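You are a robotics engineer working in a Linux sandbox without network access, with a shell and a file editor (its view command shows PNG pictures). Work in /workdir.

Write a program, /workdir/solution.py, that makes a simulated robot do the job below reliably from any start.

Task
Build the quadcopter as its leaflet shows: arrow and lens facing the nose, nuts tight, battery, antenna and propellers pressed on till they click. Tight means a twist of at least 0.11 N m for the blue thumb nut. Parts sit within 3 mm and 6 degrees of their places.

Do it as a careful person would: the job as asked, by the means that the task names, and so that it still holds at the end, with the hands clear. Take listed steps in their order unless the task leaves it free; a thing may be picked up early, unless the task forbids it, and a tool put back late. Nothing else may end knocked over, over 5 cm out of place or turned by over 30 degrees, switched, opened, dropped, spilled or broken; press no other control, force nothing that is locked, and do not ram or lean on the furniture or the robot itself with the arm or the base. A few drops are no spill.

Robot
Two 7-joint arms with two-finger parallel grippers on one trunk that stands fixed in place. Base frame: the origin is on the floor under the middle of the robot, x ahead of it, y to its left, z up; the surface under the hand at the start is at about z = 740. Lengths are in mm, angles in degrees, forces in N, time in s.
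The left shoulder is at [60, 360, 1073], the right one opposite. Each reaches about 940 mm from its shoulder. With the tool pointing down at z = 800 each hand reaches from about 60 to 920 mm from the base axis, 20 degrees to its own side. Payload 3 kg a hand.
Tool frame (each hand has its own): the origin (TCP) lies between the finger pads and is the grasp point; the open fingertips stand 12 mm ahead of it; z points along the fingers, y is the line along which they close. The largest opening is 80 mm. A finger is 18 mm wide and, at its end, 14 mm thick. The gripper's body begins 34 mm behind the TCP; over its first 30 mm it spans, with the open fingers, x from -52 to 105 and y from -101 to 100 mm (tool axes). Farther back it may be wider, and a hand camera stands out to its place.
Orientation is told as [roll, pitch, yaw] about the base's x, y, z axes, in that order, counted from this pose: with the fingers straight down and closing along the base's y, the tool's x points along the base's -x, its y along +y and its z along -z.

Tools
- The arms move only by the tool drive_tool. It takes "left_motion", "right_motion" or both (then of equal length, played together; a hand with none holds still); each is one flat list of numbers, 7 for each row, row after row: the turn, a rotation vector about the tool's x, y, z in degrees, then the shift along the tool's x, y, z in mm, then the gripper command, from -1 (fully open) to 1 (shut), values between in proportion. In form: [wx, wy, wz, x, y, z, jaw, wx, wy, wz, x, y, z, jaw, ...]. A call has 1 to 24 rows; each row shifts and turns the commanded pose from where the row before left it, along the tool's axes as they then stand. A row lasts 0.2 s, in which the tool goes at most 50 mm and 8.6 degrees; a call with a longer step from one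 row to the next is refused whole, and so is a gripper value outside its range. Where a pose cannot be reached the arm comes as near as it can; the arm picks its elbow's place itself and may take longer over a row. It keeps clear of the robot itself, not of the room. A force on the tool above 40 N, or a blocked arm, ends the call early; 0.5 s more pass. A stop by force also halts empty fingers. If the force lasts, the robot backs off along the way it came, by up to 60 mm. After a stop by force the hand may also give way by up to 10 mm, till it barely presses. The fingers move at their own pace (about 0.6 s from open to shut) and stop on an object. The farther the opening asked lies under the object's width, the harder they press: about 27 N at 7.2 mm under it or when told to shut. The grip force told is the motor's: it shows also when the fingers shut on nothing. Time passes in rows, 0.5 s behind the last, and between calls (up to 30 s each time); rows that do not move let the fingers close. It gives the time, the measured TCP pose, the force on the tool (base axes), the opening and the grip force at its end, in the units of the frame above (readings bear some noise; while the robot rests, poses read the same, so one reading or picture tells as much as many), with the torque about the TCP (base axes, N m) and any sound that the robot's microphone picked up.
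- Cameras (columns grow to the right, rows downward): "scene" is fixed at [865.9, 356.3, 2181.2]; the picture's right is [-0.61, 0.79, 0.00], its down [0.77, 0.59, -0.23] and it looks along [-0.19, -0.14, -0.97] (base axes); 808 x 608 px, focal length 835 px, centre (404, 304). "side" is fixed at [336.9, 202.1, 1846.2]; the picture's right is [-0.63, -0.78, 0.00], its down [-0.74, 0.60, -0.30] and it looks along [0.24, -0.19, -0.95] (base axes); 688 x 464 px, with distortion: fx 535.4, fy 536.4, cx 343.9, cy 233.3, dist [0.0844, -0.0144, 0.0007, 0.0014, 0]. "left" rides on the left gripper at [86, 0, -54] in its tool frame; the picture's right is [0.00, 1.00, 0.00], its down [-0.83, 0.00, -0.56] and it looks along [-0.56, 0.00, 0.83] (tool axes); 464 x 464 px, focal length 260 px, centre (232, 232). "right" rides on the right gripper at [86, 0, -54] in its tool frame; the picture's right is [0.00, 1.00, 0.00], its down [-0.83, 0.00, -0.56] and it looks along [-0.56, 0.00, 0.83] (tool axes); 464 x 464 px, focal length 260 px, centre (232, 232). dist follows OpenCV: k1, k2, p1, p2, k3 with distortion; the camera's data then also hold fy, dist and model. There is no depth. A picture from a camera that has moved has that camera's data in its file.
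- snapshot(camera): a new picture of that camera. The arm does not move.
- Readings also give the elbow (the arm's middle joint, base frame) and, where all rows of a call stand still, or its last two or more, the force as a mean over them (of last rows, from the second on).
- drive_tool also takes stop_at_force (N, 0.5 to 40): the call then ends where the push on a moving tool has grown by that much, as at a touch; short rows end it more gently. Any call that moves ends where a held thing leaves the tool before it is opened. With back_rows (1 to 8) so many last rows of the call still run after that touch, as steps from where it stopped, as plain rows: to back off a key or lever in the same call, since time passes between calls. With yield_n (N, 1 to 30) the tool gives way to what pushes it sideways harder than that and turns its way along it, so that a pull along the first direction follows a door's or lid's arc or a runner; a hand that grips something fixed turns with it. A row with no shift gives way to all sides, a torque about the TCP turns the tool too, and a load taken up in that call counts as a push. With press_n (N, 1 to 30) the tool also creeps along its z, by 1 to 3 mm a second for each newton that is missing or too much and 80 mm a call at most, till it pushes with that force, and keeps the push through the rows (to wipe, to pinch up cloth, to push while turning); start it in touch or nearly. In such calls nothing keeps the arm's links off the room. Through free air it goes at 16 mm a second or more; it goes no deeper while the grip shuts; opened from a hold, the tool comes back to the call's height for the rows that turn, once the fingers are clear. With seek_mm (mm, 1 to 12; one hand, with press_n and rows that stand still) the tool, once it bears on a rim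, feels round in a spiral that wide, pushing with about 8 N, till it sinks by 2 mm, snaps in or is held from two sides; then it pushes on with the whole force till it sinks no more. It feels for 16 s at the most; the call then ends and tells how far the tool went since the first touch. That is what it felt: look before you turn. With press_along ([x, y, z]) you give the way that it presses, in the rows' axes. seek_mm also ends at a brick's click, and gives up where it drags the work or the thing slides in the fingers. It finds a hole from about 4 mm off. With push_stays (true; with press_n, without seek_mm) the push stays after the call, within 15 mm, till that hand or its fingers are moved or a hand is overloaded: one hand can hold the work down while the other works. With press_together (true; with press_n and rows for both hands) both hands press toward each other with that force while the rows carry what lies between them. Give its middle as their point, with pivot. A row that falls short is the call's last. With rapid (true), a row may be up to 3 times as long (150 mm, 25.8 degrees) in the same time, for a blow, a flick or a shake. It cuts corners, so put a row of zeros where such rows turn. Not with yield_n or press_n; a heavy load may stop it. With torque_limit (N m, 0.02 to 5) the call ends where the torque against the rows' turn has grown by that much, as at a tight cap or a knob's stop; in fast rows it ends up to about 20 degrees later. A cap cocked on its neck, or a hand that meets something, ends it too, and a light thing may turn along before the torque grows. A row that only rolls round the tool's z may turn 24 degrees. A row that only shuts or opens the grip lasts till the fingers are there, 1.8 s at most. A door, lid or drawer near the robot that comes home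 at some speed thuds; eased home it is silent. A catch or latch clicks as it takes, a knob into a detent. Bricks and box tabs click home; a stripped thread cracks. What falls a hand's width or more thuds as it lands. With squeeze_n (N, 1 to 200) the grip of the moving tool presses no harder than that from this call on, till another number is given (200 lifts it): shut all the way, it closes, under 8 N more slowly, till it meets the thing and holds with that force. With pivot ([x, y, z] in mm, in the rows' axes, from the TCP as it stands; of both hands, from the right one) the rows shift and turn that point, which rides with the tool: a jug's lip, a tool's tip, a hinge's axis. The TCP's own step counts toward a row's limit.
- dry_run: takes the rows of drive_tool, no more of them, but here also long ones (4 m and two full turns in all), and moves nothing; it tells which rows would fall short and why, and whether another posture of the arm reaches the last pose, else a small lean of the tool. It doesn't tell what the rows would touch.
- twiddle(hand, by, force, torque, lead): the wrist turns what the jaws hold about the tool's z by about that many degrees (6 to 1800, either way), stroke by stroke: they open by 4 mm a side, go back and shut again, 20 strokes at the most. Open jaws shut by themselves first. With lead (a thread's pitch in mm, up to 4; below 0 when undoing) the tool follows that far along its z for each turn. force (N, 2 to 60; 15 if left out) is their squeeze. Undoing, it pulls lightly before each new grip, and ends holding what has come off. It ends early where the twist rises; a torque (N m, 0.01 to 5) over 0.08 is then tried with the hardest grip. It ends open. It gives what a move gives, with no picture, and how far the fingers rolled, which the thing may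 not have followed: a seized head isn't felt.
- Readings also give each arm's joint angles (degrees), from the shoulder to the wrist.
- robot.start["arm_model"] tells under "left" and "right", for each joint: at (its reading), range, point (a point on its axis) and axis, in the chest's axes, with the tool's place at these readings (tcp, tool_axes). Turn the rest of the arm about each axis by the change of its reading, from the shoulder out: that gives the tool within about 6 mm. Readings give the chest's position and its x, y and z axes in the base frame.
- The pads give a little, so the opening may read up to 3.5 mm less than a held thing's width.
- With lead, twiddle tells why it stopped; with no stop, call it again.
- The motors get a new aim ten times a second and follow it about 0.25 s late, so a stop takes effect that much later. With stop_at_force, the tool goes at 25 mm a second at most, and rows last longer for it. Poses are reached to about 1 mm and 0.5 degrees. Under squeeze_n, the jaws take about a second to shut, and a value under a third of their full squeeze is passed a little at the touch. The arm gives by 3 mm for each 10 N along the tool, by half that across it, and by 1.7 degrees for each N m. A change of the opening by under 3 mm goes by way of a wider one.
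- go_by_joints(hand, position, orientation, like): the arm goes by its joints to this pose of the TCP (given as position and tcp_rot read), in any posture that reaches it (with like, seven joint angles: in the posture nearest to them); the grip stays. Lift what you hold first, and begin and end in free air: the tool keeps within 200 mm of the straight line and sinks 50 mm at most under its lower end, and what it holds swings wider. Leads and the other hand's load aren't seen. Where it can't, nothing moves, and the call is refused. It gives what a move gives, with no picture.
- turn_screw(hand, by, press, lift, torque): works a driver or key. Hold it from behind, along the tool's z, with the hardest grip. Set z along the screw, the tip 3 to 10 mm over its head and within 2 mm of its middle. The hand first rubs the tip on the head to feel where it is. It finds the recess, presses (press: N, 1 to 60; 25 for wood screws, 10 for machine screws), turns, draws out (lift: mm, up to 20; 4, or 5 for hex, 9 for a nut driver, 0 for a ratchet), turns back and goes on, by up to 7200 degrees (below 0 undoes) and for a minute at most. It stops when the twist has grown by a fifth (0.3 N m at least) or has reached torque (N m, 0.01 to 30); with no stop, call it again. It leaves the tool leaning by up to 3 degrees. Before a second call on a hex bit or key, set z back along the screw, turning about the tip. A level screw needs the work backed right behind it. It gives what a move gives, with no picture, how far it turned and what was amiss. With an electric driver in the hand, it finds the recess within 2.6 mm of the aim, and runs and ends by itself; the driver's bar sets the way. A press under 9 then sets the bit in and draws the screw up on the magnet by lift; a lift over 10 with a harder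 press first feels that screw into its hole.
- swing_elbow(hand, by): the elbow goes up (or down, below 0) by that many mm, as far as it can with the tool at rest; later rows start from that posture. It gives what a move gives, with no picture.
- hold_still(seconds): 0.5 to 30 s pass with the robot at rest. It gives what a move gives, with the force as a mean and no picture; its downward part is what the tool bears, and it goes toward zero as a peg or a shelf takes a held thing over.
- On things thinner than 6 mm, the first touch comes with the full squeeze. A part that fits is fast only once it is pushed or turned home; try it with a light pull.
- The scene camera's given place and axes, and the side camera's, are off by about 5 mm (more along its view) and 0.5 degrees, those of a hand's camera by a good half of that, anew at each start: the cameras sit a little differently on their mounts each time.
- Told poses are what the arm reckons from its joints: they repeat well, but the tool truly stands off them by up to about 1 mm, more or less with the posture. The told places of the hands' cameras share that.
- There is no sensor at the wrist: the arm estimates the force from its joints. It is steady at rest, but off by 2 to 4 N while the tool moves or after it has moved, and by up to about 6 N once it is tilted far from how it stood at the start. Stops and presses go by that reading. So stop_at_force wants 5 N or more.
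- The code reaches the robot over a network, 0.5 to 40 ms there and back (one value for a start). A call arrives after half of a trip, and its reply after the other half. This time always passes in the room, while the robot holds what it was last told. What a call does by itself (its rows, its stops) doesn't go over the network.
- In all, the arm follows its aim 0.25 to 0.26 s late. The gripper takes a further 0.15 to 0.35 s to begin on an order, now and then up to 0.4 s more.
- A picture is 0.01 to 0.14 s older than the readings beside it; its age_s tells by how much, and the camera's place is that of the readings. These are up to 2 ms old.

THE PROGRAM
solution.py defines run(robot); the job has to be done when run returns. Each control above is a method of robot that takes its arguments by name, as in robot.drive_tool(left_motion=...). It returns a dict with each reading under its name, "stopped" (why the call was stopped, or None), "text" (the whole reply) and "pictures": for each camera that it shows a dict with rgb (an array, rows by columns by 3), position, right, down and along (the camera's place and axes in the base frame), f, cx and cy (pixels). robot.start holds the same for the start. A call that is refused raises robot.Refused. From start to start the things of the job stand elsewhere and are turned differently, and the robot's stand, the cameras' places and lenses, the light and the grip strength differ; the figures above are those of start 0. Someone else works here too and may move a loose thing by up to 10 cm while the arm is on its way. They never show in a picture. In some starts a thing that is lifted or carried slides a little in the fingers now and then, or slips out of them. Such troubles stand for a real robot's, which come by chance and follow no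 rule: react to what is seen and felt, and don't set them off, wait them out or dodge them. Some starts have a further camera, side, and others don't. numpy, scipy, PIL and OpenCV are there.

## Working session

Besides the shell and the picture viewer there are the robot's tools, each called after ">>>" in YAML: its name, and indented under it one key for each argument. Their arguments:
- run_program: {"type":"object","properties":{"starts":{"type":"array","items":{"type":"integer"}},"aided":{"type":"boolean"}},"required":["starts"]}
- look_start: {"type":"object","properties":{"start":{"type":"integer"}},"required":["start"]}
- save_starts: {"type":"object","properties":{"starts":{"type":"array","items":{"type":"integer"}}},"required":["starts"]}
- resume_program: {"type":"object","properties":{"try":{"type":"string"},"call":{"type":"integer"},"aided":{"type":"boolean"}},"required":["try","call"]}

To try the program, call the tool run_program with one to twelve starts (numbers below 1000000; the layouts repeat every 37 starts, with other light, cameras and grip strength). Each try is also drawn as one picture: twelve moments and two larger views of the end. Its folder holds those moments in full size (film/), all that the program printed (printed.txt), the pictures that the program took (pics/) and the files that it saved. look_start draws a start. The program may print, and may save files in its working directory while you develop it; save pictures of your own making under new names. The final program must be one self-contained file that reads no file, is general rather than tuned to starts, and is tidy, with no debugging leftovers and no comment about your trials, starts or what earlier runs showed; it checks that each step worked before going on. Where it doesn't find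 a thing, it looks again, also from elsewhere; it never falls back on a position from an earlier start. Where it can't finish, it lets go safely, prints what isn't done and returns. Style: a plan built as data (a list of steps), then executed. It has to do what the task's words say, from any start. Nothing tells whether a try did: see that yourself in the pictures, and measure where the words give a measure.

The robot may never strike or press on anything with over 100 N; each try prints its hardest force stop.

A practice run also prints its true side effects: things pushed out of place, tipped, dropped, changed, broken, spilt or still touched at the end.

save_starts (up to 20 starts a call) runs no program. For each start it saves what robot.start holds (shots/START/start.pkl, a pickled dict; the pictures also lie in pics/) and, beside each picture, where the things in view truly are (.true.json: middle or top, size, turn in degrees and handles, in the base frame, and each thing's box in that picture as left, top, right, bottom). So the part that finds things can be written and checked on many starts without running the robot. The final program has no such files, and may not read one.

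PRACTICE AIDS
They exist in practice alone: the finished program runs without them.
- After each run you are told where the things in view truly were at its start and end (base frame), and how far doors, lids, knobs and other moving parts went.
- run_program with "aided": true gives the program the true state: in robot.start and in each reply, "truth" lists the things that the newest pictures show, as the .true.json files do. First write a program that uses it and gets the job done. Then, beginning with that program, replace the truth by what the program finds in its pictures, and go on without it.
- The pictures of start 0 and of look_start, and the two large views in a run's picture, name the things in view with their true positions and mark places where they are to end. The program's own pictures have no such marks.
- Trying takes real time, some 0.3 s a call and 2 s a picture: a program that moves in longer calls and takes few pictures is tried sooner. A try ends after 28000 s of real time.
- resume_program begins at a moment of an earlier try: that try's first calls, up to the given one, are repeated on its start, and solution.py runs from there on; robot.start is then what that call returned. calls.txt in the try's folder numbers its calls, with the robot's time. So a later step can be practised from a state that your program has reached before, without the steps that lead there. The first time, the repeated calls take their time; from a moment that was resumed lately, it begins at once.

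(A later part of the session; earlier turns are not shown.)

```bash
cd /workdir && cat src/e_hand.py src/f_kit.py src/g_bench.py
```

```text
# ---------------------------------------------------------------- a hand with its camera

DOWN = pose(rot=(0, 180, 0))
FINGER = Shape(finger_solids())


class Setback(Exception):
    """A step did not go as planned."""


def tool(x, y, z, yaw=0.0, pitch=0.0, roll=0.0):
    """A pose of the tool: pointing down and turned by yaw, then leaning about its own y and x."""
    return flat(x, y, z, yaw) @ DOWN @ pose(rot=(0, pitch, 0)) @ pose(rot=(roll, 0, 0))


def backed(T, by):
    return T @ pose((0, 0, -by))


def raised(T, by):
    return shifted(T, (0, 0, by))


class Hand:
    def __init__(self, robot, name):
        self.robot, self.name = robot, name
        model = robot.start['arm_model'][name]
        self.shoulder = np.array(robot.start['chest position']) + model['point'][0]
        self.side = np.sign(self.shoulder[1])
        self.heard = []
        self.read(robot.start)
        self.aim, self.opening = self.tcp, 80.0
        self.held, self.in_hand, self.grip_width, self.grip_outline = None, None, 0.0, None
        self.camera = Camera(inv(self.tcp) @ told_pose(robot.start['pictures'][name]))

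    def read(self, reply):
        turn = Rotation.from_euler('xyz', reply[self.name + '_tcp_rot'], degrees=True).as_rotvec(degrees=True)
        self.tcp = pose(reply[self.name + '_position'], turn) @ DOWN
        self.width = reply[self.name + '_gripper_width']
        self.force = np.array(reply[self.name + '_contact_force'], float)
        self.reply = reply
        self.heard += [line for line in reply.get('text', '').splitlines() if line.startswith('heard')]

    def bearing(self, p):
        return np.degrees(np.arctan2(p[1] - self.shoulder[1], p[0] - self.shoulder[0]))

    def spin(self, T):
        """How far the wrist is turned from the middle of its range at pose T."""
        return wrap(yaw_of(T @ DOWN) - self.bearing(T[:3, 3]) + 45 * self.side)

    def stretch(self, T):
        """The least distance from the shoulder to the wrist at pose T."""
        x, y, z = apply(inv(backed(T, 207)), self.shoulder)
        return np.hypot(np.hypot(x, y) - 88, z)

    def forearm(self, poses):
        """For each pose, points on the underside of the wrist and the forearm, with the elbow up."""
        axis = poses[:, :3, 2]
        flange = poses[:, :3, 3] - 207 * axis
        wrist = flange + 88 * unit(np.cross(axis, np.cross((self.shoulder - flange) * (1, 1, 0), axis)))
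        back, distance = unit(self.shoulder - wrist), np.linalg.norm(self.shoulder - wrist, axis=1, keepdims=True)
        left = unit(np.cross(back, (0, 0, 1)))
        rise = np.arccos(np.clip((393 ** 2 + distance ** 2 - 327 ** 2) / (2 * 393 * distance), -1, 1))
        along = np.cos(rise) * back + np.sin(rise) * np.cross(left, back)
        return wrist[:, None] + FOREARM_POINTS @ np.stack([along, -self.side * left, np.cross(left, along)], 1)

    def reaches(self, T):
        return abs(self.spin(T)) < 170 and self.stretch(T) < 710 and self.leans_well(T)

    def leans_well(self, T):
        """Whether the tool does not point far back at the shoulder."""
        return T[:3, 2] @ unit((self.shoulder - T[:3, 3]) * (1, 1, 0)) < (0.55 if T[2, 2] < -0.7 else -0.5)

    def path(self, a, b, step=45.0):
        """Poses on the way from a to b, turning the way round that the wrist allows."""
        yaws = [self.spin(T) + self.bearing(T[:3, 3]) - 45 * self.side for T in (a, b)]
        leans = [rotvec(flat(0, 0, 0, -yaw) @ T @ DOWN) for yaw, T in zip(yaws, (a, b))]
        turn = abs(yaws[1] - yaws[0]) + np.linalg.norm(leans[1] - leans[0])
        n = int(np.ceil(max(np.linalg.norm(b[:3, 3] - a[:3, 3]) / step, turn / 8.2, 1)))
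        return [flat(*(a[:3, 3] + s * (b[:3, 3] - a[:3, 3])), yaws[0] + s * (yaws[1] - yaws[0]))
                @ pose(rot=leans[0] + s * (leans[1] - leans[0])) @ DOWN for s in np.arange(1, n + 1) / n]

    def rows(self, poses):
        steps = [inv(a) @ b for a, b in zip([self.aim] + poses, poses)]
        return [float(v) for step in steps for v in (*rotvec(step), *step[:3, 3], 1 - self.opening / 40)]

    def drive(self, poses, **options):
        """Runs through the poses; gives False where the robot stopped before the last."""
        for first in range(0, len(poses), 24):
            batch = poses[first:first + 24]
            self.read(self.robot.drive_tool(**{self.name + '_motion': self.rows(batch)}, **options))
            if "on the row's line" in self.reply['text']:
                way = unit(batch[-1][:3, 3] - self.aim[:3, 3])
                self.aim = min(batch, key=lambda T: np.linalg.norm(T[:3, 3] - self.tcp[:3, 3]))
                self.aim = shifted(self.aim, way * (way @ (self.tcp - self.aim)[:3, 3]))
                return False
            if self.reply['stopped'] or 'is now the measured' in self.reply['text']:
                self.aim = self.tcp
                return False
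            self.aim = batch[-1]
        return True

    def poses(self, goals, step=45.0):
        return [T for a, b in zip([self.aim, *goals], goals) for T in self.path(a, b, step)]

    def go(self, *goals, step=45.0, still=1, **options):
        poses = self.poses(goals, step)
        return self.drive(poses + poses[-1:] * still, **options)

    def roll(self, angle, step=22.0, **options):
        """Turns the tool about its own z."""
        turns = np.linspace(0, angle, int(abs(angle) / step) + 2)[1:]
        return self.drive([self.aim @ flat(0, 0, 0, turn) for turn in turns], **options)

    def set_jaws(self, opening, **options):
        self.opening = float(np.clip(opening, 0, 80))
        self.drive([self.aim] * 3, **options)

    def look(self):
        picture = self.robot.snapshot(camera=self.name)['pictures'][self.name]
        self.aim = self.tcp
        fingers = [(FINGER, self.tcp @ flat(0, 0, 0, a) @ pose((0, self.width / 2, 0))) for a in (0, 180)]
        return View(picture, self.camera, self.tcp, fingers)


def box_points(xs, ys, z, spacing):
    sides = [np.linspace(a, b, int(np.ceil((b - a) / spacing)) + 1) for a, b in (xs, ys)]
    return grid(*sides, z).reshape(-1, 3)


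FINGER_POINTS = np.vstack([box_points((-5.5, 5.5), (0, 14), 12.5, 4), box_points((-9, 9), (0, 14), 9, 4.5),
                           box_points((-10, 10), (19, 19), -9, 4), box_points((-11, 11), (26, 26), -20, 4)])
BODY_POINTS = np.vstack([box_points((-20, 20), (-101, 101), -35, 9), box_points((-52, -27), (-16, 16), -47, 9),
                         box_points((74, 110), (-13, 13), -51, 9), box_points((28, 74), (0, 0), -72, 9),
                         box_points((-32, 32), (-103, 103), -62, 16), box_points((-32, 32), (-103, 103), -100, 32),
                         *[np.c_[circle(r), np.full(20, z)] for r, z in ((50, -110), (58, -160), (64, -220), (64, -280))]])
FOREARM_POINTS = np.vstack([box_points((-44, -44), (-55, 130), -20, 20), box_points((-20, 100), (-55, 130), -46, 20),
                            box_points((130, 280), (-55, 95), -46, 30)])


def finger_points(opening):
    one = FINGER_POINTS + (0, opening / 2, 0)
    return np.vstack([one, one * (1, -1, 1)])


# ---------------------------------------------------------------- the kinds of parts and the plan

class Kind:
    """A kind of part. It looks the same after a turn by `period`; a grip is (x, y, z, yaw, width).

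    It is put on with one of its `grips`; the `spare` ones only serve to fetch it from an awkward place."""

    def __init__(self, name, count, solids, period, grips, spare, entry=0.0, holes=((0, 0),), play=(0.35, 0.35, 0.2, 0.3, 0.3, 0.6)):
        self.name, self.count, self.solids, self.period, self.entry = name, count, solids, period, entry
        self.grips, self.spare, self.holes = grips, spare, np.c_[np.array(holes), np.zeros(len(holes))]
        self.shape, self.play = Shape(solids), np.array(play)
        self.pattern = pattern(self.shape)
        top = from_above(self.shape, 1.5)[0]
        self.top = top[np.isfinite(top[..., 2])]
        self.radius = np.linalg.norm(self.top[:, :2], axis=1).max()
        self.twins = [flat(0, 0, 0, yaw) for yaw in range(0, 360, period)]
        self.upright, self.rest, self.toppled = self, np.eye(4), []

    def may_lie(self, rest, grips, spare):
        """Adds a kind for such a part that has toppled into the pose `rest`; its grips serve to stand it up."""
        kind = Kind(self.name, 0, [(apply(rest, points), colour) for points, colour in self.solids], 360, grips, spare)
        kind.upright, kind.rest = self, rest
        self.toppled.append(kind)

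    def fit(self, T, views, slack, *more, **options):
        return fit(self.shape, T, views, (*slack[:5], 0.01 if self.period == ROUND else slack[5]), *more, **options)


def all_round(x, z, width):
    return [(x, 0, z, yaw, width) for yaw in range(0, 180, 30)]


ROUND = 20
ARM_GRIPS = [(-5, 0, 14.3, 0, 14.5)], [(-48, 0, 14.3, 0, 16), (-28, 0, 14.3, 0, 16), *all_round(MOTOR, 26, 28)]
ARM_HOLES, ARM_PLAY = [(22 - ARM, 0), (46 - ARM, 0)], (0.3, 0.25, 0.2, 0.4, 0.3, 1.3)
PROPELLER_GRIPS = [(0, 0, 13.8, 0, 15.8)], []
KINDS = {kind.name: kind for kind in (
    Kind('frame', 1, frame_solids(), 360, [(POCKET, 0, 17.5, 0, 28.5)], all_round(STUD, 30, 5) + all_round(-STUD, 30, 5)),
    Kind('red arm', 2, arm_solids(RED), 360, *ARM_GRIPS, 8, ARM_HOLES, ARM_PLAY),
    Kind('silver arm', 2, arm_solids(SILVER), 360, *ARM_GRIPS, 8, ARM_HOLES, ARM_PLAY),
    Kind('canopy', 1, canopy_solids(), 180, [(0, 0, 14.5, 0, 44)],
         [(46, 0, 14.5, 0, 26), (-46, 0, 14.5, 0, 26), (0, 0, 28, 90, 65)], 32, [(STUD, 0), (-STUD, 0)]),
    Kind('power board', 1, board_solids(), 180, [(0, 0, 14, 0, 52.8)],
         [(42, 0, 14, 0, 24.8), (-42, 0, 14, 0, 24.8), (0, 12, 21.5, 90, 27.2), (0, -12, 21.5, 90, 27.2)], 40, [(STUD, 0), (-STUD, 0)]),
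    Kind('battery', 1, battery_solids(), 180, [(0, 0, 19.5, 0, 30)], [(0, 0, 16, 90, 58)], 5, rect(58, 30)),
    Kind('orange propeller', 2, propeller_solids(ORANGE, 1), 180, *PROPELLER_GRIPS, 9, play=(0.2, 0.2, 0.3, 0.7, 0.7, 15)),
    Kind('green propeller', 2, propeller_solids(MINT, -1), 180, *PROPELLER_GRIPS, 9, play=(0.2, 0.2, 0.3, 0.7, 0.7, 15)),
    Kind('flight controller', 1, controller_solids(), 360, [(0, 0, 14, 0, 34.3)], [(0, 0, 14, 90, 34.3)], 9, rect(24, 24)),
    Kind('antenna', 1, antenna_solids(), ROUND, [(0, 0, 25, 0, 11.8)], [(0, 0, 48, 0, 15.7)], 8.5, play=(0.2, 0.2, 0.3, 1, 1, 0.01)),
    Kind('nut', 2, nut_solids(), ROUND, [(0, 0, 18.5, 0, 18.3)], [(0, 0, 14, 0, 18.3)], 17, play=(0.15, 0.15, 1.5, 0.3, 0.3, 0.01)),
    Kind('camera', 1, camera_solids(), 360, [(0, 0, 23, 0, 21.7)], [(3.7, 0, 24, 90, 29)], 8.5, rect(22, 22), (0.35, 0.35, 0.4, 1, 1, 1.5)))}
KINDS['antenna'].may_lie(pose((-28, 0, 6.3), (0, 88, 0)), [(22, 0, 14, 0, 15.7)], [(-14, 0, 14, 0, 12.6)])

Step = collections.namedtuple('Step', 'action name kind base seat', defaults=(None,) * 3)
CORNERS = (('front right', 'red', 'orange', -45), ('front left', 'silver', 'green', 45),
           ('rear left', 'red', 'orange', 135), ('rear right', 'silver', 'green', -135))
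PLAN = [  # the leaflet's steps: what to do, with which part and of what kind, and its seat on an earlier part
    Step('explore', 'bench'),
    Step('lay_out', 'frame', 'frame'),
    *[Step('lay', f'{corner} arm', f'{motor} arm', 'frame', flat(0, 0, 0, yaw) @ flat(ARM, 0, 0)) for corner, motor, _, yaw in CORNERS],
    Step('lay', 'power board', 'power board', 'frame', flat(0, 0, 12)),
    Step('lay', 'flight controller', 'flight controller', 'power board', flat(0, 0, 8)),
    Step('lay', 'camera', 'camera', 'frame', flat(POCKET, 0, 3.7)),
    Step('lay', 'canopy', 'canopy', 'frame', flat(0, 0, 20)),
    Step('screw', 'front nut', 'nut', 'frame', flat(STUD, 0, 34.9)),
    Step('screw', 'rear nut', 'nut', 'frame', flat(-STUD, 0, 34.9)),
    *[Step('tighten', f'{end} nut') for end in ('rear', 'front') * 2],
    Step('click', 'battery', 'battery', 'canopy', flat(0, 0, 14.9)),
    Step('click', 'antenna', 'antenna', 'frame', flat(POST, 0, 11.8)),
    *[Step('click', f'{corner} propeller', f'{blade} propeller', f'{corner} arm', flat(MOTOR, 0, 32, 90)) for corner, _, blade, _ in CORNERS],
    Step('inspect', 'quadcopter')]


class Part:
    """A part at pose T, with the tool's poses on it that have failed; once built in, it belongs at `seat` on its `base`."""

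    def __init__(self, kind, T):
        self.kind, self.T, self.failed, self.base, self.seat = kind, T, [], None, None

    @property
    def thing(self):
        return self.kind.shape, self.T

    @property
    def misfit(self):
        return offset_of(inv(self.base.T @ self.seat) @ self.T)

    def failures(self, on_part):
        return sum(np.abs(offset_of(inv(other) @ on_part)).max() < 12 for other in self.failed)


def fit_together(parts, views, around=(), reaches=(7, 4, 2.5, 1.5)):
    """Fits the frame, which comes first, and the parts that sit on it with some play; gives each part's edge supports."""
    prior, drawn = levelled(parts[0].T), None
    for reach in reaches:
        if drawn is None or np.abs(offset_of(inv(drawn) @ parts[0].T)).max() > 1.5:
            drawn = parts[0].T
            outlines = [(index, Outline(part.kind.shape, part.T, view, [*(p.thing for p in parts if p is not part), *around], 350))
                        for index, part in enumerate(parts) for view in views]
            outlines = [(index, outline) for index, outline in outlines if len(outline.points) > 5]
        matches = [outline.match(parts[index].T, reach) for index, outline in outlines]
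        for tolerance in (reach, reach / 2, reach / 2):
            blocks = [(-offset_of(inv(prior) @ parts[0].T), {0: np.eye(6)}, (6, 6, 0.7, 0.2, 0.2, 6))]
            for index, part in enumerate(parts[1:], 1):
                own = adjoint(pose(-part.kind.holes.mean(0)))
                carried = own @ adjoint(inv(part.T) @ part.base.T)
                blocks.append((-own @ part.misfit, {index: own, parts.index(part.base): -carried}, part.kind.play))
            for (index, outline), found in zip(outlines, matches):
                miss, slopes = outline.equations(parts[index].T, found, tolerance)
                blocks.append((miss, {index: slopes[:, :6]}, np.ones(len(miss))))
            A = np.vstack([np.hstack([slopes.get(index, np.zeros((len(miss), 6))) for index in range(len(parts))])
                           / np.array(spread)[:, None] for miss, slopes, spread in blocks])
            b = np.concatenate([miss / spread for miss, _, spread in blocks])
            for part, step in zip(parts, np.linalg.solve(A.T @ A, A.T @ b).reshape(-1, 6)):
                part.T = part.T @ pose(step[:3], step[3:])
    return [np.concatenate([[], *(outline.support(part.T) for index, outline in outlines if parts[index] is part)]) for part in parts]


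def whole_drone():
    """The finished drone as one kind, in the frame's axes."""
    placed = {'frame': Part(KINDS['frame'], np.eye(4))}
    for step in PLAN:
        if step.base:
            placed[step.name] = Part(KINDS[step.kind], placed[step.base].T @ step.seat)
    return merged(placed.values(), np.eye(4))


def merged(parts, T):
    """The parts as one kind, in the axes of pose T."""
    solids = [(apply(inv(T) @ part.T, points), colour) for part in parts for points, colour in part.kind.solids]
    return Kind('drone', 1, solids, 360, [], [])


DRONE = whole_drone()


# ---------------------------------------------------------------- what is known of the bench

ON_TABLE = (6, 6, 0.3, 0.3, 0.3, 15)
TABLE_TOP = (230, -660), (1040, 660)


class Room:
    """Tells how deep a hand, and what it holds, would come into a relief."""

    def __init__(self, furniture, parts):
        loose = Relief()
        for part in parts:
            loose.add(apply(part.T, part.kind.top))
        self.near, self.far, self.wide = (Relief(np.maximum(furniture.grown(a).heights, loose.grown(b).heights))
                                          for a, b in ((5, 2.5), (10, 5), (25, 12)))
        self.far.heights += 3
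        self.wide.heights += 12 * (self.wide.heights > 0)

    def depth(self, poses, opening, load=np.zeros((0, 3)), wide=False):
        """For each pose; `load` are points in the tool's axes. With `wide`, a good way round things is asked for."""
        poses = np.array(poses)
        return np.max([(self.wide if wide else relief).depth(points @ poses[:, :3, :3].transpose(0, 2, 1) + poses[:, None, :3, 3]).max(1)
                       for points, relief in ((np.vstack([finger_points(opening), load]), self.near), (BODY_POINTS, self.far))], 0)

    def cramping(self, hand, poses):
        """About how deep the hand's forearm would come into things at these poses."""
        return min(self.far.depth(hand.forearm(np.array(poses))).max(), 80)


class Bench:
    """The furniture, the loose parts, and the parts of the drone under the names of their steps."""

    def __init__(self):
        self.furniture, self.loose, self.built = Relief(), [], {}

    def parts(self, but=None):
        return [part for part in (*self.loose, *self.built.values()) if part is not but]

    def room(self, but=None):
        return Room(self.furniture, self.parts(but))

    def around(self, part):
        return [other.thing for other in self.parts(part)
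                if np.linalg.norm((other.T - part.T)[:2, 3]) < other.kind.radius + part.kind.radius + 30]

    def drone(self):
        """The built parts as one."""
        T = self.built['frame'].T
        return Part(merged(self.built.values(), T), T)

    def move_drone(self, T):
        change = T @ inv(self.built['frame'].T)
        for part in self.built.values():
            part.T = change @ part.T


def best_views(views, point, count=4):
    """The nearest views that show the point, from places well apart."""
    chosen = []
    for view in sorted(views, key=lambda view: np.linalg.norm(view.eye - point)):
        if view.clear(point[None])[0] > 0.5 and (len(views) <= count or all(np.linalg.norm(view.eye - v.eye) > 60 for v in chosen)):
            chosen.append(view)
    return chosen[:count]


def search(kind, mosaic, taken=(), count=1, least=0.36):
    """Up to `count` parts of this kind, upright or toppled, that the mosaic's views show apart from the taken parts."""
    occupied = Relief()
    for part in taken:
        occupied.add(apply(part.T, part.kind.top))

    def free(kind, T):
        return (occupied.at(apply(T, kind.top)) > 0).mean() < 0.3
    turns = {'camera': range(0, 360, 45), 'flight controller': range(0, 360, 90)}.get(kind.name, (0,))
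    kept = []
    for form, spread in itertools.product((kind, *kind.toppled), ((0,), (-9, 0, 9))):
        found = []
        for T, agreement in mosaic.candidates(form.pattern, form.period, count + (20 if kind.name == 'camera' else 6)):
            views = best_views(mosaic.views, T[:3, 3])
            if views and agreement > 0.4 and free(form, T) and len(found) * len(spread) ** 2 < 27:
                reach = max(3, 4 / views[0].pixel_size(T[:3, 3]))
                T, support = max((fit(form.shape, T @ flat(x, y, 0, turn), views, ON_TABLE, (), (reach, reach / 1.5, 2, 1.5), 150)
                                  for x in spread for y in spread for turn in turns), key=lambda result: result[1])
                found.append((support * agreement ** 0.5, levelled(T)))
        note('search', form.name, form is kind, len(spread), [(round(score, 2), T[:2, 3].round()) for score, T in sorted(found, key=lambda r: -r[0])[:count + 1]])
        for score, T in sorted(found, key=lambda result: -result[0]):
            if score > least and free(form, T):
                occupied.add(apply(T, form.top))
                kept.append(Part(form, T))
                if len(kept) == count:
                    return kept
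    return kept
```

```bash
cd /workdir && cat tmp/t37.py && cat tmp/t35.py && cat tmp/t31.py && cat exp/dev.py exp/e3.py exp/e8.py
```

```text
exec(open('/workdir/tmp/t31.py').read())
import re
def pushed2(part, pushes, k, extra, mu):
    plane, shape = np.array([1, 1j, 0]), part.kind.shape
    normals, foot = (shape.left + shape.right) @ plane, shape.points[shape.points[:, 2] < 1] @ plane
    rim = np.flatnonzero((np.abs(normals) > 0.5) & (shape.points[:, 2] < 10))
    rim, middle, spread = rim[::len(rim) // 200 + 1], foot.mean(), k * foot.var()+extra**2
    tips, sides, ways = (np.array([(apply(push.start, (0, 0, 8)), push.start[:3, 1], unit(push.way)) for push in pushes]) @ plane).T
    fingers = np.array([[push.opening / 2 + 7] for push in pushes])
    turns = np.full(len(pushes), part.T[:3, 0] @ plane)
    places = part.T[:3, 3] @ plane + turns * middle
    for gone in np.arange(0, np.linalg.norm(pushes[0].way), 2):
        arms = np.outer(turns, shape.points[rim] @ plane - middle)
        seen = (arms + (places - tips - gone * ways)[:, None]) / sides[:, None]
        touch = (np.abs(seen.imag) < 9) & (np.abs(np.abs(seen.real) - fingers) < 7)
        arm = (arms * touch).sum(1) / np.maximum(touch.sum(1), 1)
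        normal = -np.exp(1j * np.angle(turns * (touch @ normals[rim])))
        stick = ways - 1j*arm*(ways*arm.conj()).imag/(spread+np.abs(arm)**2)
        force = normal*np.exp(1j*np.clip(np.angle(stick/normal),-mu,mu))
        spin = (force * arm.conj()).imag / spread
        size = 2.1 * touch.any(1) * np.maximum((ways / normal).real, 0) / np.maximum(((force + 1j * spin * arm) / normal).real, 0.5)
        places, turns = places + size * force, turns * np.exp(1j * size * spin)
    return [flat(place.real, place.imag, TABLE, np.angle(turn, deg=True)) for place, turn in zip(places - turns * middle, turns)]
D=[]
for s in (3,4,5,11,14):
    job=mkjob(f'036_start{s}',39); arr=lambda t:np.array(t.split(),float)
    for l in open(f'runs/036_start{s}/log.txt'):
        m=re.search(r'STEP shift (.*) \[(.*)\]',l)
        if m: p=min(job.bench.loose,key=lambda p:np.linalg.norm(p.T[:2,3]-arr(m[2])))
        m=re.search(r'\] push .* (left|right) \[(.*?)\] (\d+) \[(.*?)\]',l)
        if m: o=arr(m[2]); G=pose(o[:3],o[3:])@DOWN; op=int(m[3])
        m=re.search(r'\] pushed \[(.*?)\]',l)
        if m: way=arr(m[1])*(1,1,0)
        m=re.search(r'RESULT \[(.*?)\]',l)
        if m: o=arr(m[1]); D.append((Part(p.kind,p.T),Push(None,G,op,way,None,0),o)); p.T=p.T@flat(*o[:2],0,o[5])
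print(np.array([[*o[:2],wrap(o[5],180)] for _,_,o in D]).round().T)
R=[]
for k,extra,mu in itertools.product((0.6,1,2),(0,10,20,30),(0.4,0.7,1,1.3)):
    P=np.array([offset_of(inv(p.T)@pushed2(p,[q],k,extra,mu)[0])[[0,1,5]] for p,q,o in D]); E=P-np.array([[*o[:2],wrap(o[5],180)] for _,_,o in D]); R.append((np.abs(E).mean(),k,extra,mu,P))
R.sort(key=lambda r:r[0]); print([(round(r[0],1),*r[1:4]) for r in R[:8]]); print(R[0][4].round().T)
job=mkjob('036_start25',99); p=[p for p in job.bench.loose if p.kind.name=='battery'][0]; h=job.hands[1]
G=p.T@pose([1.46,5.46,16.23],[-29.36,38.26,70.88])@DOWN; print(h.stretch(G),h.spin(G),G[:3,2],yaw_of(G@DOWN),h.bearing(G[:3,3]))
import sys; A=sys.argv[1:]; sys.argv=sys.argv[:1]
exec(open('/workdir/tmp/t18.py').read())
for w,x,y in zip(A[::3],A[1::3],A[2::3]):
    job=world(w); part=min(job.bench.loose,key=lambda p:np.linalg.norm(p.T[:2,3]-(float(x),float(y)))); job.site=flat(440,0,740)
    job.bench.loose=[p for p in job.bench.loose if list(KINDS).index(p.kind.name)>=5 or p is part]
    print(w,part.kind.name,offset_of(part.T).round())
    for _ in range(4):
        g=job.grasps(part,part.T); c=g[0].cost if g else 999; print('   grasp %.0f'%c)
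        if c<16: break
        t=time.time(); p=job.best_push(part,min(c,200))
        if not p: print('   no push'); break
        print('   push %.0f'%p.cost,p.hand.name,'lean %d yaw %d open %d'%(tilt_of(p.start@DOWN),yaw_of(p.start@DOWN),p.opening),p.start[:2,3].round(),p.way.round(),'->',offset_of(p.end).round(),'%.1fs'%(time.time()-t)); part.T=p.end
exec(open('/workdir/tmp/lib.py').read())
import types
def mkjob(run,call):
    st=recstate(run,call); job=Job(types.SimpleNamespace(start=st['start'])); b=job.bench
    b.furniture=Relief(st['furn']); b.loose=[Part(KINDS[k] if '*' not in k else KINDS[k[:-1]].toppled[0],T) for k,T in st['loose']]
    b.built={n:Part(KINDS[k],T) for n,k,T in st['built']}; job.site=st['site']; return job
def draw(job,Gs=(),opening=25,c=None,S=3,half=330):
    R=job.bench.furniture; H=R.heights; room=job.bench.room()
    im=cv2.applyColorMap(np.clip(H*2,0,255).astype(np.uint8),cv2.COLORMAP_JET)[...,::-1].copy(); im[H==0]=255
    im=cv2.resize(im,None,fx=S,fy=S,interpolation=cv2.INTER_NEAREST)
    def px(p): return ((p[:,:2]-R.LOW)/R.CELL*S+S/2)[:,::-1].astype(int)
    for q in job.bench.parts():
        for p in px(apply(q.T,q.kind.top)): cv2.circle(im,tuple(p.tolist()),1,(0,160,0),-1)
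    for G in Gs:
      for pts,rel in ((BODY_POINTS,room.far),(finger_points(opening),room.near)):
        P=apply(G,pts); d=rel.depth(P)
        for p,q in zip(px(P),d): cv2.circle(im,tuple(p.tolist()),2,(255,0,255) if q>0 else (0,0,0),-1)
    c=px(np.array([c]))[0]; return np.ascontiguousarray(cv2.getRectSubPix(im,(2*half,2*half),tuple(map(float,c)))[::-1,::-1])


import pickle, os, json, time, traceback
np.set_printoptions(suppress=True,precision=2,linewidth=220)
CFG=json.load(open('/workdir/exp/cfg.json'))
LOG={'calls':0,'t':0,'f':None}
def note(*a):
    def f(x):
        if isinstance(x,(float,np.floating)): return f'{x:.2f}'
        if isinstance(x,tuple): return '('+' '.join(map(f,x))+')'
        return ' '.join(str(x).split())
    if LOG['f'] is None: LOG['f']=open('log.txt','a')
    print(f"[{LOG['calls']} {LOG['t']:.0f}s]",*map(f,a),file=LOG['f'],flush=True)
def sounds(hand):
    return [l for l in hand.reply['text'].split('\n') if not l.startswith(('left','right','chest','time','stopped'))]
class Counted:
    def __init__(s,robot,start): s.r=robot; s.start=start; s.Refused=robot.Refused
    def __getattr__(s,n):
        def call(**k):
            if LOG['calls']>CFG.get('cap',1050): raise RuntimeError('CAP')
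            r=getattr(s.r,n)(**k); LOG['calls']+=1; LOG['t']=r.get('time',LOG['t']); return r
        return call
def save(job,name):
    b=job.bench
    st=dict(calls=LOG['calls'],furn=b.furniture.heights,loose=[(p.kind.name+'*'*(p.kind is not p.kind.upright),p.T) for p in b.loose],built=[(n,p.kind.name,p.T) for n,p in b.built.items()],site=job.site,
      hands=[dict(tcp=h.tcp,aim=h.aim,opening=h.opening,width=h.width,force=h.force,reply={k:v for k,v in h.reply.items() if k!='pictures'},in_hand=h.in_hand,grip_width=h.grip_width,outline=h.held and {k:v for k,v in h.grip_outline.__dict__.items() if k!='view'},held=b.loose.index(h.held) if h.held else None,cam=(h.camera.nominal,h.camera.error,h.camera.gains)) for h in job.hands],start=job.hands[0].robot.start)
    st['start']={k:({c:{kk:vv for kk,vv in p.items() if kk!='rgb'} for c,p in v.items()} if k=='pictures' else v) for k,v in st['start'].items()}
    pickle.dump(st,open(f'state_{LOG["calls"]}.pkl','wb')); note('SAVED',name)
def load(robot,path):
    st=pickle.load(open(path,'rb')); LOG['calls']=st['calls']
    job=Job(Counted(robot,st['start'])); b=job.bench
    b.furniture=Relief(st['furn']); b.loose=[Part(KINDS[k[:-1]].toppled[0] if '*' in k else KINDS[k],T) for k,T in st['loose']]; b.built={n:Part(KINDS[k],pose(T[:3,3],rotvec(T))) for n,k,T in st['built']}; job.site=st['site']
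    for s in PLAN:
        if s.base and s.name in b.built:
            p=b.built[s.name]; p.base=b.built[s.base]; p.seat=min((s.seat@t for t in p.kind.twins),key=lambda S:abs(yaw_of(inv(p.base.T@S)@p.T)))
    job.surveys=1
    for h,d in zip(job.hands,st['hands']):
        h.camera.nominal,h.camera.error,h.camera.gains=d.pop('cam'); i=d.pop('held'); o=d.pop('outline',None); h.grip_outline=Outline.__new__(Outline); h.grip_outline.__dict__.update(o or {}); h.__dict__.update(d); h.held=None if i is None else b.loose[i]
    return job
_look=Hand.look
def _rec(self):
    v=_look(self)
    pickle.dump(dict(call=LOG['calls'],h=self.name,img=v.image.astype(np.uint8),f=v.focal,c=v.centre,tcp=v.tcp,w=self.width,cam=(self.camera.nominal,self.camera.error,self.camera.gains),
        held=self.held and (self.held.kind.name,self.in_hand)),open('views.pkl','ab'))
    return v
Hand.look=_rec
def brief(hand):
    return ' | '.join(l for l in hand.reply['text'].split('\n') if not l.startswith(('left_','right_','chest','time')))
def tru(robot,cam,*names):
    r=robot.snapshot(camera=cam); t=r.get('truth') or []
    t=t['things'] if isinstance(t,dict) else t
    return [(x['name'],x.get('centre'),x.get('yaw')) for x in t if any(n in x['name'] for n in names)]
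def allowed(hand):
    return [l for l in hand.reply['text'].split('\n') if 'allow' in l]
def verdict(job):
    r=job.hands[0].robot.snapshot(camera='scene'); t=r.get('truth')
    if not t: return
    t=t['things'] if isinstance(t,dict) else t
    f=[x for x in t if 'frame' in x['name']][0]; F=flat(*f['centre'][:2],740,f['yaw']-90)@pose((-2,0,0)); out=[]
    want={'red motor':[(-45,74.5,20,0,360),(135,74.5,20,0,360)],'silver motor':[(45,74.5,20,0,360),(-135,74.5,20,0,360)],'board':[(0,0,20,90,180)],'controller':[(0,0,24,90,360)],'camera':[(0,74.7,18,90,360)],'canopy':[(0,0,30,90,180)],
      'orange prop':[(-45,120,37,0,1),(135,120,37,0,1)],'green prop':[(45,120,37,0,1),(-135,120,37,0,1)],'nut':[(0,44,41,0,1),(180,44,41,0,1)],'battery':[(0,0,48,90,180)],'antenna':[(180,71,40.5,0,1)]}
    for k,places in want.items():
        got=[x for x in t if k in x['name']]
        for a,rad,z,yaw,per in places:
            if not got: out.append(k+':unseen'); continue
            p=apply(F@flat(0,0,0,a),(rad,0,z)); x=min(got,key=lambda x:np.linalg.norm(x['centre']-p)); d=x['centre']-p; e=wrap(x['yaw']-yaw_of(F)-a-yaw,per)
            if np.linalg.norm(d[:2])>(4.5 if 'prop' in k else 2.6) or abs(d[2])>1.1 or abs(e)>4.1 or x.get('tilt',0)>3: out.append(f'{k}:{d.round(1)} {e:.0f} tilt {x.get("tilt")}')
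    note('VERDICT',out); print('VERDICT',out)


T0=time.time()
class DevJob(Job):
    def attempt(self,action,*a):
        note('STEP',*([a[0].action,a[0].name] if a else ['withdraw']),f'(cpu {time.process_time():.0f} wall {time.time()-T0:.0f})')
        ok=Job.attempt(self,action,*a)
        if a and a[0].action=='explore': note([(p.kind.name,p.T[:2,3].round()) for p in self.bench.loose],[offset_of(h.camera.error) for h in self.hands])
        save(self,a[0].name if a else 'end'); return ok
def run(robot):
    cfg=json.load(open('/workdir/exp/cfg.json'))
    if 'state' in cfg: job=load(robot,'/workdir/runs/'+cfg['state']); job.__class__=DevJob
    else: job=DevJob(Counted(robot,robot.start))
    try:
        plan=PLAN[cfg.get('first',0):cfg.get('last',99)+1]
        if cfg.get('nopark'):
            for s in plan: job.attempt(getattr(job,s.action),s)
        else:
            left=job.execute(plan); print('LEFT' if left else 'DONE',[s.name for s in left][:1]); note('LEFT' if left else 'DONE',[s.name for s in left][:1]); verdict(job)
    except Exception: note(traceback.format_exc()); print(traceback.format_exc()[-400:]); save(job,'error')


T0=time.time()
def run(robot):
    "explores, then shifts only the parts that have no proper grasp"
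    job=Job(Counted(robot,robot.start))
    try:
        job.attempt(job.explore,PLAN[0]); save(job,'explore'); note('FOUND',len(job.bench.loose))
        frame=job.loose_part(KINDS['frame'],np.eye(4)); job.site=job.choose_site(frame)[0]
        order=[s.kind for s in PLAN]; hard=[]
        for p in list(job.bench.loose):
            if p is frame or p.kind is not p.kind.upright: continue
            room=Room(job.bench.furniture,[q for q in job.bench.loose if q is not p and order.index(q.kind.name)>order.index(p.kind.name)])
            g=job.grasps(p,p.T,[job.site@t for t in p.kind.twins]+[job.site@flat(0,0,0,90)],room)
            if not g or g[0].cost>20: hard.append(p)
        for p in hard:
            note('STEP','shift',p.kind.name,p.T[:2,3])
            for _ in range(3):
                try:
                    job.free_hands()
                    if p not in job.bench.loose: note('SETBACK lost'); break
                    job.shift(p); note('DONE',p.kind.name); break
                except Setback as e: note('SETBACK',e)
            save(job,p.kind.name)
        note('END',time.process_time(),time.time()-T0)
    except Exception: note(traceback.format_exc()); print(traceback.format_exc()[-400:])
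```

```bash
cd /workdir && cat src/d_search.py && cat tmp/lib.py tmp/sub.py tmp/t18.py tmp/rep.py
```

```text
# ---------------------------------------------------------------- searching the table by colour

TINTS = {  # as a camera without colour cast sees them: colour, spread by shade, spread by glare, noise
    'blue mat': (MAT, 0.18, 3, 2.6), 'green mat': ((102, 130, 122), 0.18, 3, 2.6),
    'dark': ((62, 64, 68), 0.3, 22, 5), 'white': ((195, 200, 206), 0.2, 10, 7),
    'red': ((185, 58, 52), 0.2, 25, 9), 'orange': ((211, 120, 61), 0.15, 18, 9), 'yellow': ((190, 165, 80), 0.2, 15, 10),
    'green': ((62, 118, 88), 0.15, 18, 7), 'mint': ((132, 172, 143), 0.15, 12, 6), 'blue': ((62, 105, 175), 0.22, 18, 12),
    'blue in glare': ((130, 190, 245), 0.12, 12, 9)}
TINT_OF = {BLACK: 'dark', CARBON: 'dark', CELL: 'dark', SILVER: 'white', WHITE: 'white', RED: 'red', ORANGE: 'orange',
           YELLOW: 'yellow', GOLD: 'yellow', GREEN: 'green', MINT: 'mint', BLUE: 'blue'}


def grid(xs, ys, z=0.0):
    return np.stack(np.broadcast_arrays(xs[:, None], ys[None, :], z), -1)


def balance(views):
    """Sets the gains of the views' camera so that the mat before the robot has its own colour."""
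    points = grid(np.arange(330.0, 650, 8), np.arange(-250.0, 250, 8), TABLE).reshape(-1, 3)
    colours = np.vstack([view.colours(view.project(points))[view.clear(points) > 0.5] for view in views])
    views[0].camera.gains = np.array(MAT) / np.median(colours, 0)


def tints(view):
    """For each tint, how likely each pixel of the view has it; 'ground' is either mat."""
    if view.tints is None:
        image = view.smooth * view.camera.gains + 1
        chroma = np.log(image[..., ::2] / image[..., 1:2])
        level = image[..., 1]
        ground = sum(np.linalg.norm(chroma - np.log(np.array(c[::2]) / c[1]), axis=2) < 0.045
                     for c, *_ in (TINTS['blue mat'], TINTS['green mat'])) * (level > 45) * view.mask
        usual = np.median(level[ground > 0]) if ground.sum() > 500 else MAT[1]
        ground = (ground * (np.abs(np.log(level / usual)) < 0.45)).astype(np.float32)
        local = (cv2.blur(level * ground, (91, 91)) + 0.03 * usual) / (cv2.blur(ground, (91, 91)) + 0.03)
        image *= (MAT[1] / local)[..., None]
        likely = {}
        for name, (colour, shade, glare, noise) in TINTS.items():
            root = np.linalg.inv(np.linalg.cholesky(np.outer(colour, colour) * shade ** 2 + glare ** 2 + noise ** 2 * np.eye(3)))
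            likely[name] = np.exp(-0.5 * (((image - colour) @ root.T) ** 2).sum(2)) * np.linalg.det(root)
        total = sum(likely.values()) + 2e-6
        likely['ground'] = likely.pop('blue mat') + likely.pop('green mat')
        likely['blue'] += likely.pop('blue in glare')
        view.tints = {name: (value / total).astype(np.float32) for name, value in likely.items()}
    return view.tints


def from_above(shape, cell, margin=0.0):
    """A grid over the shape, with the height of its top (nan beside it) and the solid that is there."""
    xs, ys = (np.arange(np.floor((shape.low[k] - margin) / cell), (shape.high[k] + margin) / cell + 1) * cell for k in (0, 1))
    points, eye = grid(xs, ys), np.array([0, 0, 1e5])
    rays = unit(points.reshape(-1, 3) - eye)
    depth, which, _ = map(np.concatenate, zip(*[shape.cast(eye, some) for some in np.array_split(rays, len(rays) // 4000 + 1)]))
    points[..., 2] = np.where(which >= 0, eye[2] + depth * rays[:, 2], np.nan).reshape(points.shape[:2])
    return points, which.reshape(points.shape[:2])


def pattern(shape):
    """What a shape looks like from above: for each tint some points of its top, and a ring of ground round it."""
    points, which = from_above(shape, 1.0, 10)
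    names = np.array([TINT_OF.get(tuple(colour), '') for colour in shape.colours] + [''])[which]
    outside = cv2.distanceTransform((which < 0).astype(np.uint8), cv2.DIST_L2, 5)
    groups = {name: points[cv2.distanceTransform((names == name).astype(np.uint8), cv2.DIST_L2, 5) > 1.9]
              for name in sorted(set(TINT_OF.values()))}
    groups['ground'] = np.nan_to_num(points[np.abs(outside - 6) < 0.6])
    random = np.random.default_rng(0)
    return {name: random.permutation(group)[:int(2 * len(group) ** 0.45)] for name, group in groups.items() if len(group) > 8}


class Mosaic:
    """The tints of several views laid over a patch of the table, at any height."""
    CELL, RIM = 2.5, 64

    def __init__(self, views, low, high):
        self.views, self.layers = views, {}
        self.xs, self.ys = (np.arange(low[k] - self.RIM * self.CELL, high[k] + self.RIM * self.CELL, self.CELL) for k in (0, 1))

    def layer(self, name, z):
        level = 6 * round(z / 6)
        if level not in self.layers:
            points = grid(self.xs, self.ys, TABLE + level)
            sums, weight = dict.fromkeys(tints(self.views[0]), 0.003), 0.01
            for view in self.views:
                pixels = view.project(points).astype(np.float32)
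                share = cv2.remap(view.mask, pixels, None, cv2.INTER_LINEAR)
                share *= 1e11 / ((points - view.eye) ** 2).sum(2) ** 2
                weight = weight + share
                for tint, likely in tints(view).items():
                    sums[tint] = sums[tint] + share * cv2.remap(likely, pixels, None, cv2.INTER_LINEAR)
            self.layers[level] = {tint: total / weight for tint, total in sums.items()}
        return self.layers[level][name]

    def candidates(self, groups, period, count):
        """The poses on the table at which a pattern agrees best with the tints, and how well, from 0 to 1."""
        span = max(np.linalg.norm(points[:, :2], axis=1).max() for points in groups.values())
        yaws = np.linspace(0, period, int(np.radians(period) * max(span / 5, 4)) + 1, endpoint=False)
        rim, size = self.RIM, (len(self.xs) - 2 * self.RIM, len(self.ys) - 2 * self.RIM)
        best, best_yaw = np.full(size, -9, np.float32), np.zeros(size)
        weights = np.array([len(points) for points in groups.values()]) ** 0.5
        ring = (self.layer('ground', 0) + 1 - self.layer(max(groups.keys() - {'ground'}, key=lambda n: len(groups[n])), 6)) / 2
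        for yaw in yaws:
            score = np.zeros(size, np.float32)
            for weight, (name, points) in zip(weights / weights.sum(), groups.items()):
                total = np.zeros(size, np.float32)
                for (i, j), z in zip(np.rint(turned(points[:, :2], yaw) / self.CELL).astype(int) + rim, points[:, 2]):
                    total += (ring if name == 'ground' else self.layer(name, z))[i:i + size[0], j:j + size[1]]
                score += np.float32(weight) * np.log(total / len(points) + 0.03)
            best_yaw[score > best] = yaw
            best = np.maximum(best, score)
        peaks = np.argwhere(best >= cv2.dilate(best, np.ones((7, 7), np.uint8)))
        peaks = peaks[np.argsort(-best[tuple(peaks.T)])[:count]]
        return [(flat(self.xs[i + rim], self.ys[j + rim], TABLE, best_yaw[i, j]), float(np.exp(best[i, j]))) for i, j in peaks]


# ---------------------------------------------------------------- how high things stand on the table

def stereo(a, b):
    """Points on all but the bare mats, from two views of which b lies to the right of a."""
    across = unit(b.eye - a.eye)
    along = unit(a.T[:3, 2] - across * (a.T[:3, 2] @ across))
    pixels = grid(np.arange(float(a.size[1])), np.arange(-96.0, a.size[0]))[..., 1::-1]
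    rays = np.dstack([(pixels - a.centre) / a.focal, np.ones(pixels.shape[:2])]) @ np.array([across, np.cross(along, across), along])
    images = [sample(view.image, view.project(view.eye + 100 * rays)) for view in (a, b)]
    matcher = cv2.StereoSGBM_create(16, 80, 5, P1=300, P2=2400, disp12MaxDiff=1, uniquenessRatio=8, speckleWindowSize=40,
                                    speckleRange=1, mode=cv2.STEREO_SGBM_MODE_HH)
    shift = matcher.compute(*[np.clip(image * 110 / image.mean(), 0, 255).astype(np.uint8) for image in images]) / 16
    grey = cv2.GaussianBlur(images[0].mean(2), (0, 0), 1)
    sure = (shift > 16) & (cv2.blur(np.abs(np.gradient(grey, axis=1)), (3, 3)) > 0.012 * grey.mean())
    points = a.eye + rays[sure] * (a.focal[0] * np.linalg.norm(b.eye - a.eye) / shift[sure])[:, None]
    return points[(a.clear(points) * b.clear(points) > 0.5) & (sample(tints(a)['ground'], a.project(points)) < 0.5)]


class Relief:
    """A map of heights over the table."""
    CELL, LOW, SIZE = 2.5, np.array([100.0, -850.0]), (440, 680)
    WAYS_OUT = np.c_[np.vstack([circle(r, n=8) for r in (3, 6, 10, 16, 28)]), np.zeros(40)]

    def __init__(self, heights=None):
        self.heights = np.zeros(self.SIZE, np.float32) if heights is None else heights.astype(np.float32)

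    def cells(self, points):
        return tuple(np.clip(np.rint((points[..., :2] - self.LOW) / self.CELL).astype(int), 0, np.array(self.SIZE) - 1).T)

    def add(self, points):
        np.maximum.at(self.heights, self.cells(points), points[:, 2] - TABLE)
        return self

    def grown(self, by):
        return Relief(cv2.dilate(self.heights, disc(by)))

    def distances(self):
        """How far each cell is from the nearest that is not bare."""
        return Relief(cv2.distanceTransform((self.heights == 0).astype(np.uint8), cv2.DIST_L2, 5) * self.CELL)

    def at(self, points):
        return self.heights[self.cells(points)].T

    def depth(self, points):
        """How far each point would have to go, up or sideways, to come clear."""
        depth = np.maximum(self.at(points) + TABLE - points[..., 2], 0)
        aside = points[depth > 0][:, None] + self.WAYS_OUT
        ways = np.linalg.norm(self.WAYS_OUT, axis=1) + np.maximum(self.at(aside) + TABLE - aside[..., 2], 0)
        depth[depth > 0] = np.minimum(depth[depth > 0], ways.min(1))
        return depth


def disc(radius):
    return cv2.getStructuringElement(cv2.MORPH_ELLIPSE, (2 * int(round(radius / Relief.CELL)) + 1,) * 2)


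def furniture(pairs, parts):
    """The relief of all that stands on the table but the parts, whose relief is given."""
    views = [view for pair in pairs for view in pair]
    points = np.vstack([stereo(*pair) for pair in pairs])
    near_parts = parts.grown(14)
    points = points[(points[:, 2] > TABLE + 14) & ((near_parts.at(points) == 0) | (points[:, 2] > TABLE + near_parts.at(points) + 25))]
    bare = [cv2.erode(tints(view)['ground'], np.ones((5, 5), np.uint8)) * view.mask for view in views]
    points = points[sum(sample(image, view.project(points)) for image, view in zip(bare, views)) < 0.9]
    tall = Relief().add(points[cKDTree(points).query(points, 12)[0][:, -1] < 9]).heights
    tall = cv2.morphologyEx(tall, cv2.MORPH_CLOSE, disc(14))
    floor = grid(*[Relief.LOW[k] + Relief.CELL * np.arange(Relief.SIZE[k]) for k in (0, 1)], TABLE)
    free = sum(sample(tints(view)['ground'] * view.mask, view.project(floor)) for view in views) > 0.9
    covered = cv2.morphologyEx((~free & (parts.grown(5).heights == 0)).astype(np.uint8), cv2.MORPH_OPEN, disc(12))
    count, blobs = cv2.connectedComponents((tall > 0).astype(np.uint8))
    based = np.bincount(blobs.ravel(), cv2.dilate(covered, disc(30)).ravel(), count) > 0.3 * np.bincount(blobs.ravel())
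    heights = np.maximum(tall * based[blobs], 20 * covered)
    tents = cv2.morphologyEx(cv2.morphologyEx(covered, cv2.MORPH_CLOSE, disc(18)), cv2.MORPH_OPEN, np.ones((52, 52), np.uint8))
    slope = np.zeros(Relief.SIZE[1])
    for row in np.flatnonzero(floor[:, 0, 0] > 450):
        slope = np.minimum(slope + 1.8 * Relief.CELL, 290) * tents[row]
        heights[row] = np.maximum(heights[row], slope)
    heights[np.flatnonzero(cv2.erode(1 - covered, disc(12)).sum(1) > 60)[-1] + 7:] = 320
    return Relief(heights)
import glob
for f in sorted(glob.glob('/workdir/src/*.py')): exec(compile(open(f).read(),f,'exec'))
exec(open('/workdir/tmp/common.py').read())
def overlay(view,items,box=None,scale=2,around=()):
    im=cv2.resize(np.clip(view.image,0,255).astype(np.uint8),None,fx=scale,fy=scale,interpolation=cv2.INTER_CUBIC)
    for shape,T in items:
        o=Outline(shape,T,view,around)
        if not len(o.points): continue
        px=o.project(T)[0]; s=o.support(T)
        for p,q in zip(px,s): cv2.circle(im,tuple(np.round(((p+0.5)*scale-0.5)*16).astype(int).tolist()),10,(0,255,0) if q>0.5 else (255,0,255),-1,cv2.LINE_AA,4)
    if box is not None:
        c,h=box; im=cv2.getRectSubPix(im,(2*h,2*h),tuple(map(float,(np.array(c)+0.5)*scale)))
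    return im
np.set_printoptions(suppress=True,precision=2,linewidth=200)
def fingers(tcp,w): return [(FINGER,tcp@flat(0,0,0,a)@pose((0,w/2,0))) for a in (0,180)]
def dbviews(run):
    cams={}; out=[]
    for d in loaddb(run):
        if 'R' not in d: continue
        tcp=np.eye(4); tcp[:3,:3]=d['R']; tcp[:3,3]=d['p']
        cam=cams.setdefault(d['h'],Camera(inv(tcp)@told_pose(d['cam'])))
        v=View(d['cam'],cam,tcp,fingers(tcp,d['w'])); v.name=d['name']; v.h=d['h']; out.append(v)
    return out
def fakecal(vs,s):
    "calibrate survey cameras on true part poses"
    tr=[(k,T) for k,T in truth(s) if k in ('frame','red arm','canopy','battery','orange propeller','silver arm')]
    shp={'frame':Shape(frame_solids()),'red arm':Shape(arm_solids(RED)),'silver arm':Shape(arm_solids(SILVER)),'canopy':Shape(canopy_solids()),'battery':Shape(battery_solids()),'orange propeller':Shape(propeller_solids(ORANGE,1))}
    for h in ('left','right'):
        V=[v for v in vs if v.h==h]; L=[]
        for v in V:
            for k,T in tr:
                if v.clear(T[None,:3,3])[0]<0.5: continue
                own,sc=fit(shp[k],T,[v],(8,8,0.3,0.3,0.3,3),reaches=(6,4,2,1.5),limit=150)
                if sc>0.5: o=Outline(shp[k],own,v,limit=150); L.append((o,o.match(own,1.5),T))
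        cam=V[0].camera; st=1/np.array([3.5]*3+[.4]*3)
        for tol in (10,5,2,1.5,1.5):
            m,J=zip(*[o.equations(T,f,tol) for o,f,T in L]); A=np.vstack([np.vstack(J)[:,6:],np.diag(st)]); b=np.concatenate([*m,-offset_of(cam.error)*st])
            d=np.linalg.solve(A.T@A,A.T@b); cam.error=cam.error@pose(d[:3],d[3:])
        print(h,offset_of(cam.error))
def recviews(run,lo=0,hi=9999):
    out={}; f=open(glob.glob(f'/workdir/runs/{run}*/views.pkl')[0],'rb')
    while True:
        try: d=pickle.load(f)
        except EOFError: return out
        if d['call']<lo: continue
        if d['call']>hi: return out
        cam=Camera(d['cam'][0]); cam.error,cam.gains=d['cam'][1:]
        v=View(dict(rgb=d['img'],f=d['f'][0],cx=d['c'][0]+.5,cy=d['c'][1]+.5),cam,d['tcp'],fingers(d['tcp'],d['w'])); v.d=d; v.h=d['h']; out[d['call']]=v
def recstate(run,call):
    st=pickle.load(open(glob.glob(f'/workdir/runs/{run}*/state_{call}.pkl')[0],'rb')); return st
def show(ims,cols,path='/workdir/tmp/sheet.png'):
    ims=list(ims)
    while len(ims)%cols: ims.append(np.zeros_like(ims[0]))
    cv2.imwrite(path,np.vstack([np.hstack(ims[i:i+cols]) for i in range(0,len(ims),cols)])[...,::-1])
def note(*a):
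    if globals().get('LOUD'): print(*a)
def sub(f,*pairs):
    f='/workdir/'+f; s=open(f).read()
    for a,b in zip(pairs[::2],pairs[1::2]):
        assert a in s,(f,a)
        s=s.replace(a,b)
    open(f,'w').write(s)
def between(f,a,b,new):
    f='/workdir/'+f; s=open(f).read(); i=s.index(a); j=s.index(b,i) if b else len(s)
    open(f,'w').write(s[:i]+new+s[j:])
exec(open('tmp/lib.py').read())
import sys,types,os
START=pickle.load(open('tmp/worlds/1.pkl','rb'))[2]
def world(s):
    if os.path.exists(f'tmp/worlds/{s}.pkl'): F,L,_=pickle.load(open(f'tmp/worlds/{s}.pkl','rb'))
    else: F,L=pickle.load(open(f'tmp/world{s}.pkl','rb')); L=[(k,False,T) for k,T in L]
    job=Job(types.SimpleNamespace(start=START)); job.bench.furniture=Relief(F); job.bench.loose=[Part(KINDS[k].toppled[0] if t else KINDS[k],T) for k,t,T in L]
    return job
class Dry(Job):
    "plays the plan without a robot"
    def take(s,part,g):
        h=g.hand; G=part.T@g.on_part; part.T=part.T@g.swing; h.held,h.in_hand,h.grip_width=part,inv(G)@part.T,g.width; h.tcp=G
        h.grip_outline=types.SimpleNamespace(refer_to=lambda T:0)
        d=s.bench.room(part).depth([G,backed(G,40),backed(G,100)],g.opening).max()
        if g.cost>12.5 or d>0: print('    take',part.kind.name,part.T[:2,3].round(),h.name,'cost %.1f depth %.1f stretch %d'%(g.cost,d,h.stretch(G)),'lean %d skew %d open %d'%(tilt_of(G@DOWN),yaw_of(g.swing),g.opening),g.swing[:2,3].round(),round(h.spin(G)))
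    def push(s,part,p):
        print('    push',part.kind.name,part.T[:2,3].round(),'cost %.0f lean %d open %d'%(p.cost,tilt_of(p.start@DOWN),p.opening),p.way.round(),offset_of(inv(part.T)@p.end).round()); part.T=p.end
    def set_down(s,h,T):
        G=T@inv(h.in_hand); d=s.bench.room(h.held).depth([G],h.grip_width+9).max(); s.moves+=1
        if d>0 or not h.reaches(G) or tilt_of(G@DOWN)>40: print('    down',h.held.kind.name,T[:2,3].round(),'depth %.1f'%d,h.reaches(G),'lean %d'%tilt_of(G@DOWN),G[:3,2])
        h.held.T=T; h.held=None
    def put(s,step):
        kind, base = KINDS[step.kind], s.bench.built[step.base]; part=s.loose_part(kind, base.T @ step.seat)
        if part.kind is not kind: s.stand_up(s.fetch(part)[0])
        s.make_room(part, base.T @ step.seat); h,i=s.fetch(part,[base.T @ step.seat @ t for t in kind.twins])
        part.T=base.T@step.seat@kind.twins[i]; d=s.bench.room(part).depth([part.T@inv(h.in_hand)],h.grip_width+9).max()
        if d>0.5: print('    put',step.name,'depth %.1f'%d)
        h.held=None; s.bench.loose.remove(part); s.bench.built[step.name]=part
for s in sys.argv[1:]:
    job=world(s); job.__class__=Dry; job.moves=0; t=time.time(); print(s,len(job.bench.loose))
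    for step in PLAN:
        try:
            if step.action=='lay_out': job.lay_out(step)
            elif step.base: job.put(step)
        except Setback as e: print('    SETBACK',step.name,e); break
    print('    site',job.site[:2,3],'moves',job.moves,'cpu %.0f'%(time.time()-t),flush=True)
import sys,glob,re
for d in sorted(glob.glob(f'/workdir/runs/{sys.argv[1]}_start*'),key=lambda d:int(d.split('start')[1])):
    if len(sys.argv)>2 and d.split('start')[1] not in sys.argv[2:]: continue
    print('==',d.split('/')[-1]); step=''; low=0; L=open(d+'/log.txt').read().splitlines()
    print('   grip',[l.split()[-1] for l in L if '] loaded' in l][:1],'wrings',sum('] loaded' in l for l in L))
    for l in L:
        w=l.split('] ',1)[1] if '] ' in l else l
        if w.startswith('STEP'): step=w[5:].split('(')[0]; low=0
        if w.startswith('lower'): low+=1
        if w.startswith(('SETBACK','DONE','LEFT','Traceback','VERDICT')) or w.startswith('SLID') and max(abs(float(x)) for x in re.findall(r'-?[\d.]+',w))>1.5 or (w.startswith('lower') and low>1): print('  ',l.split(']')[0]+']',step,'|',w[-230:] if w.startswith('Trace') else w[:150])
```

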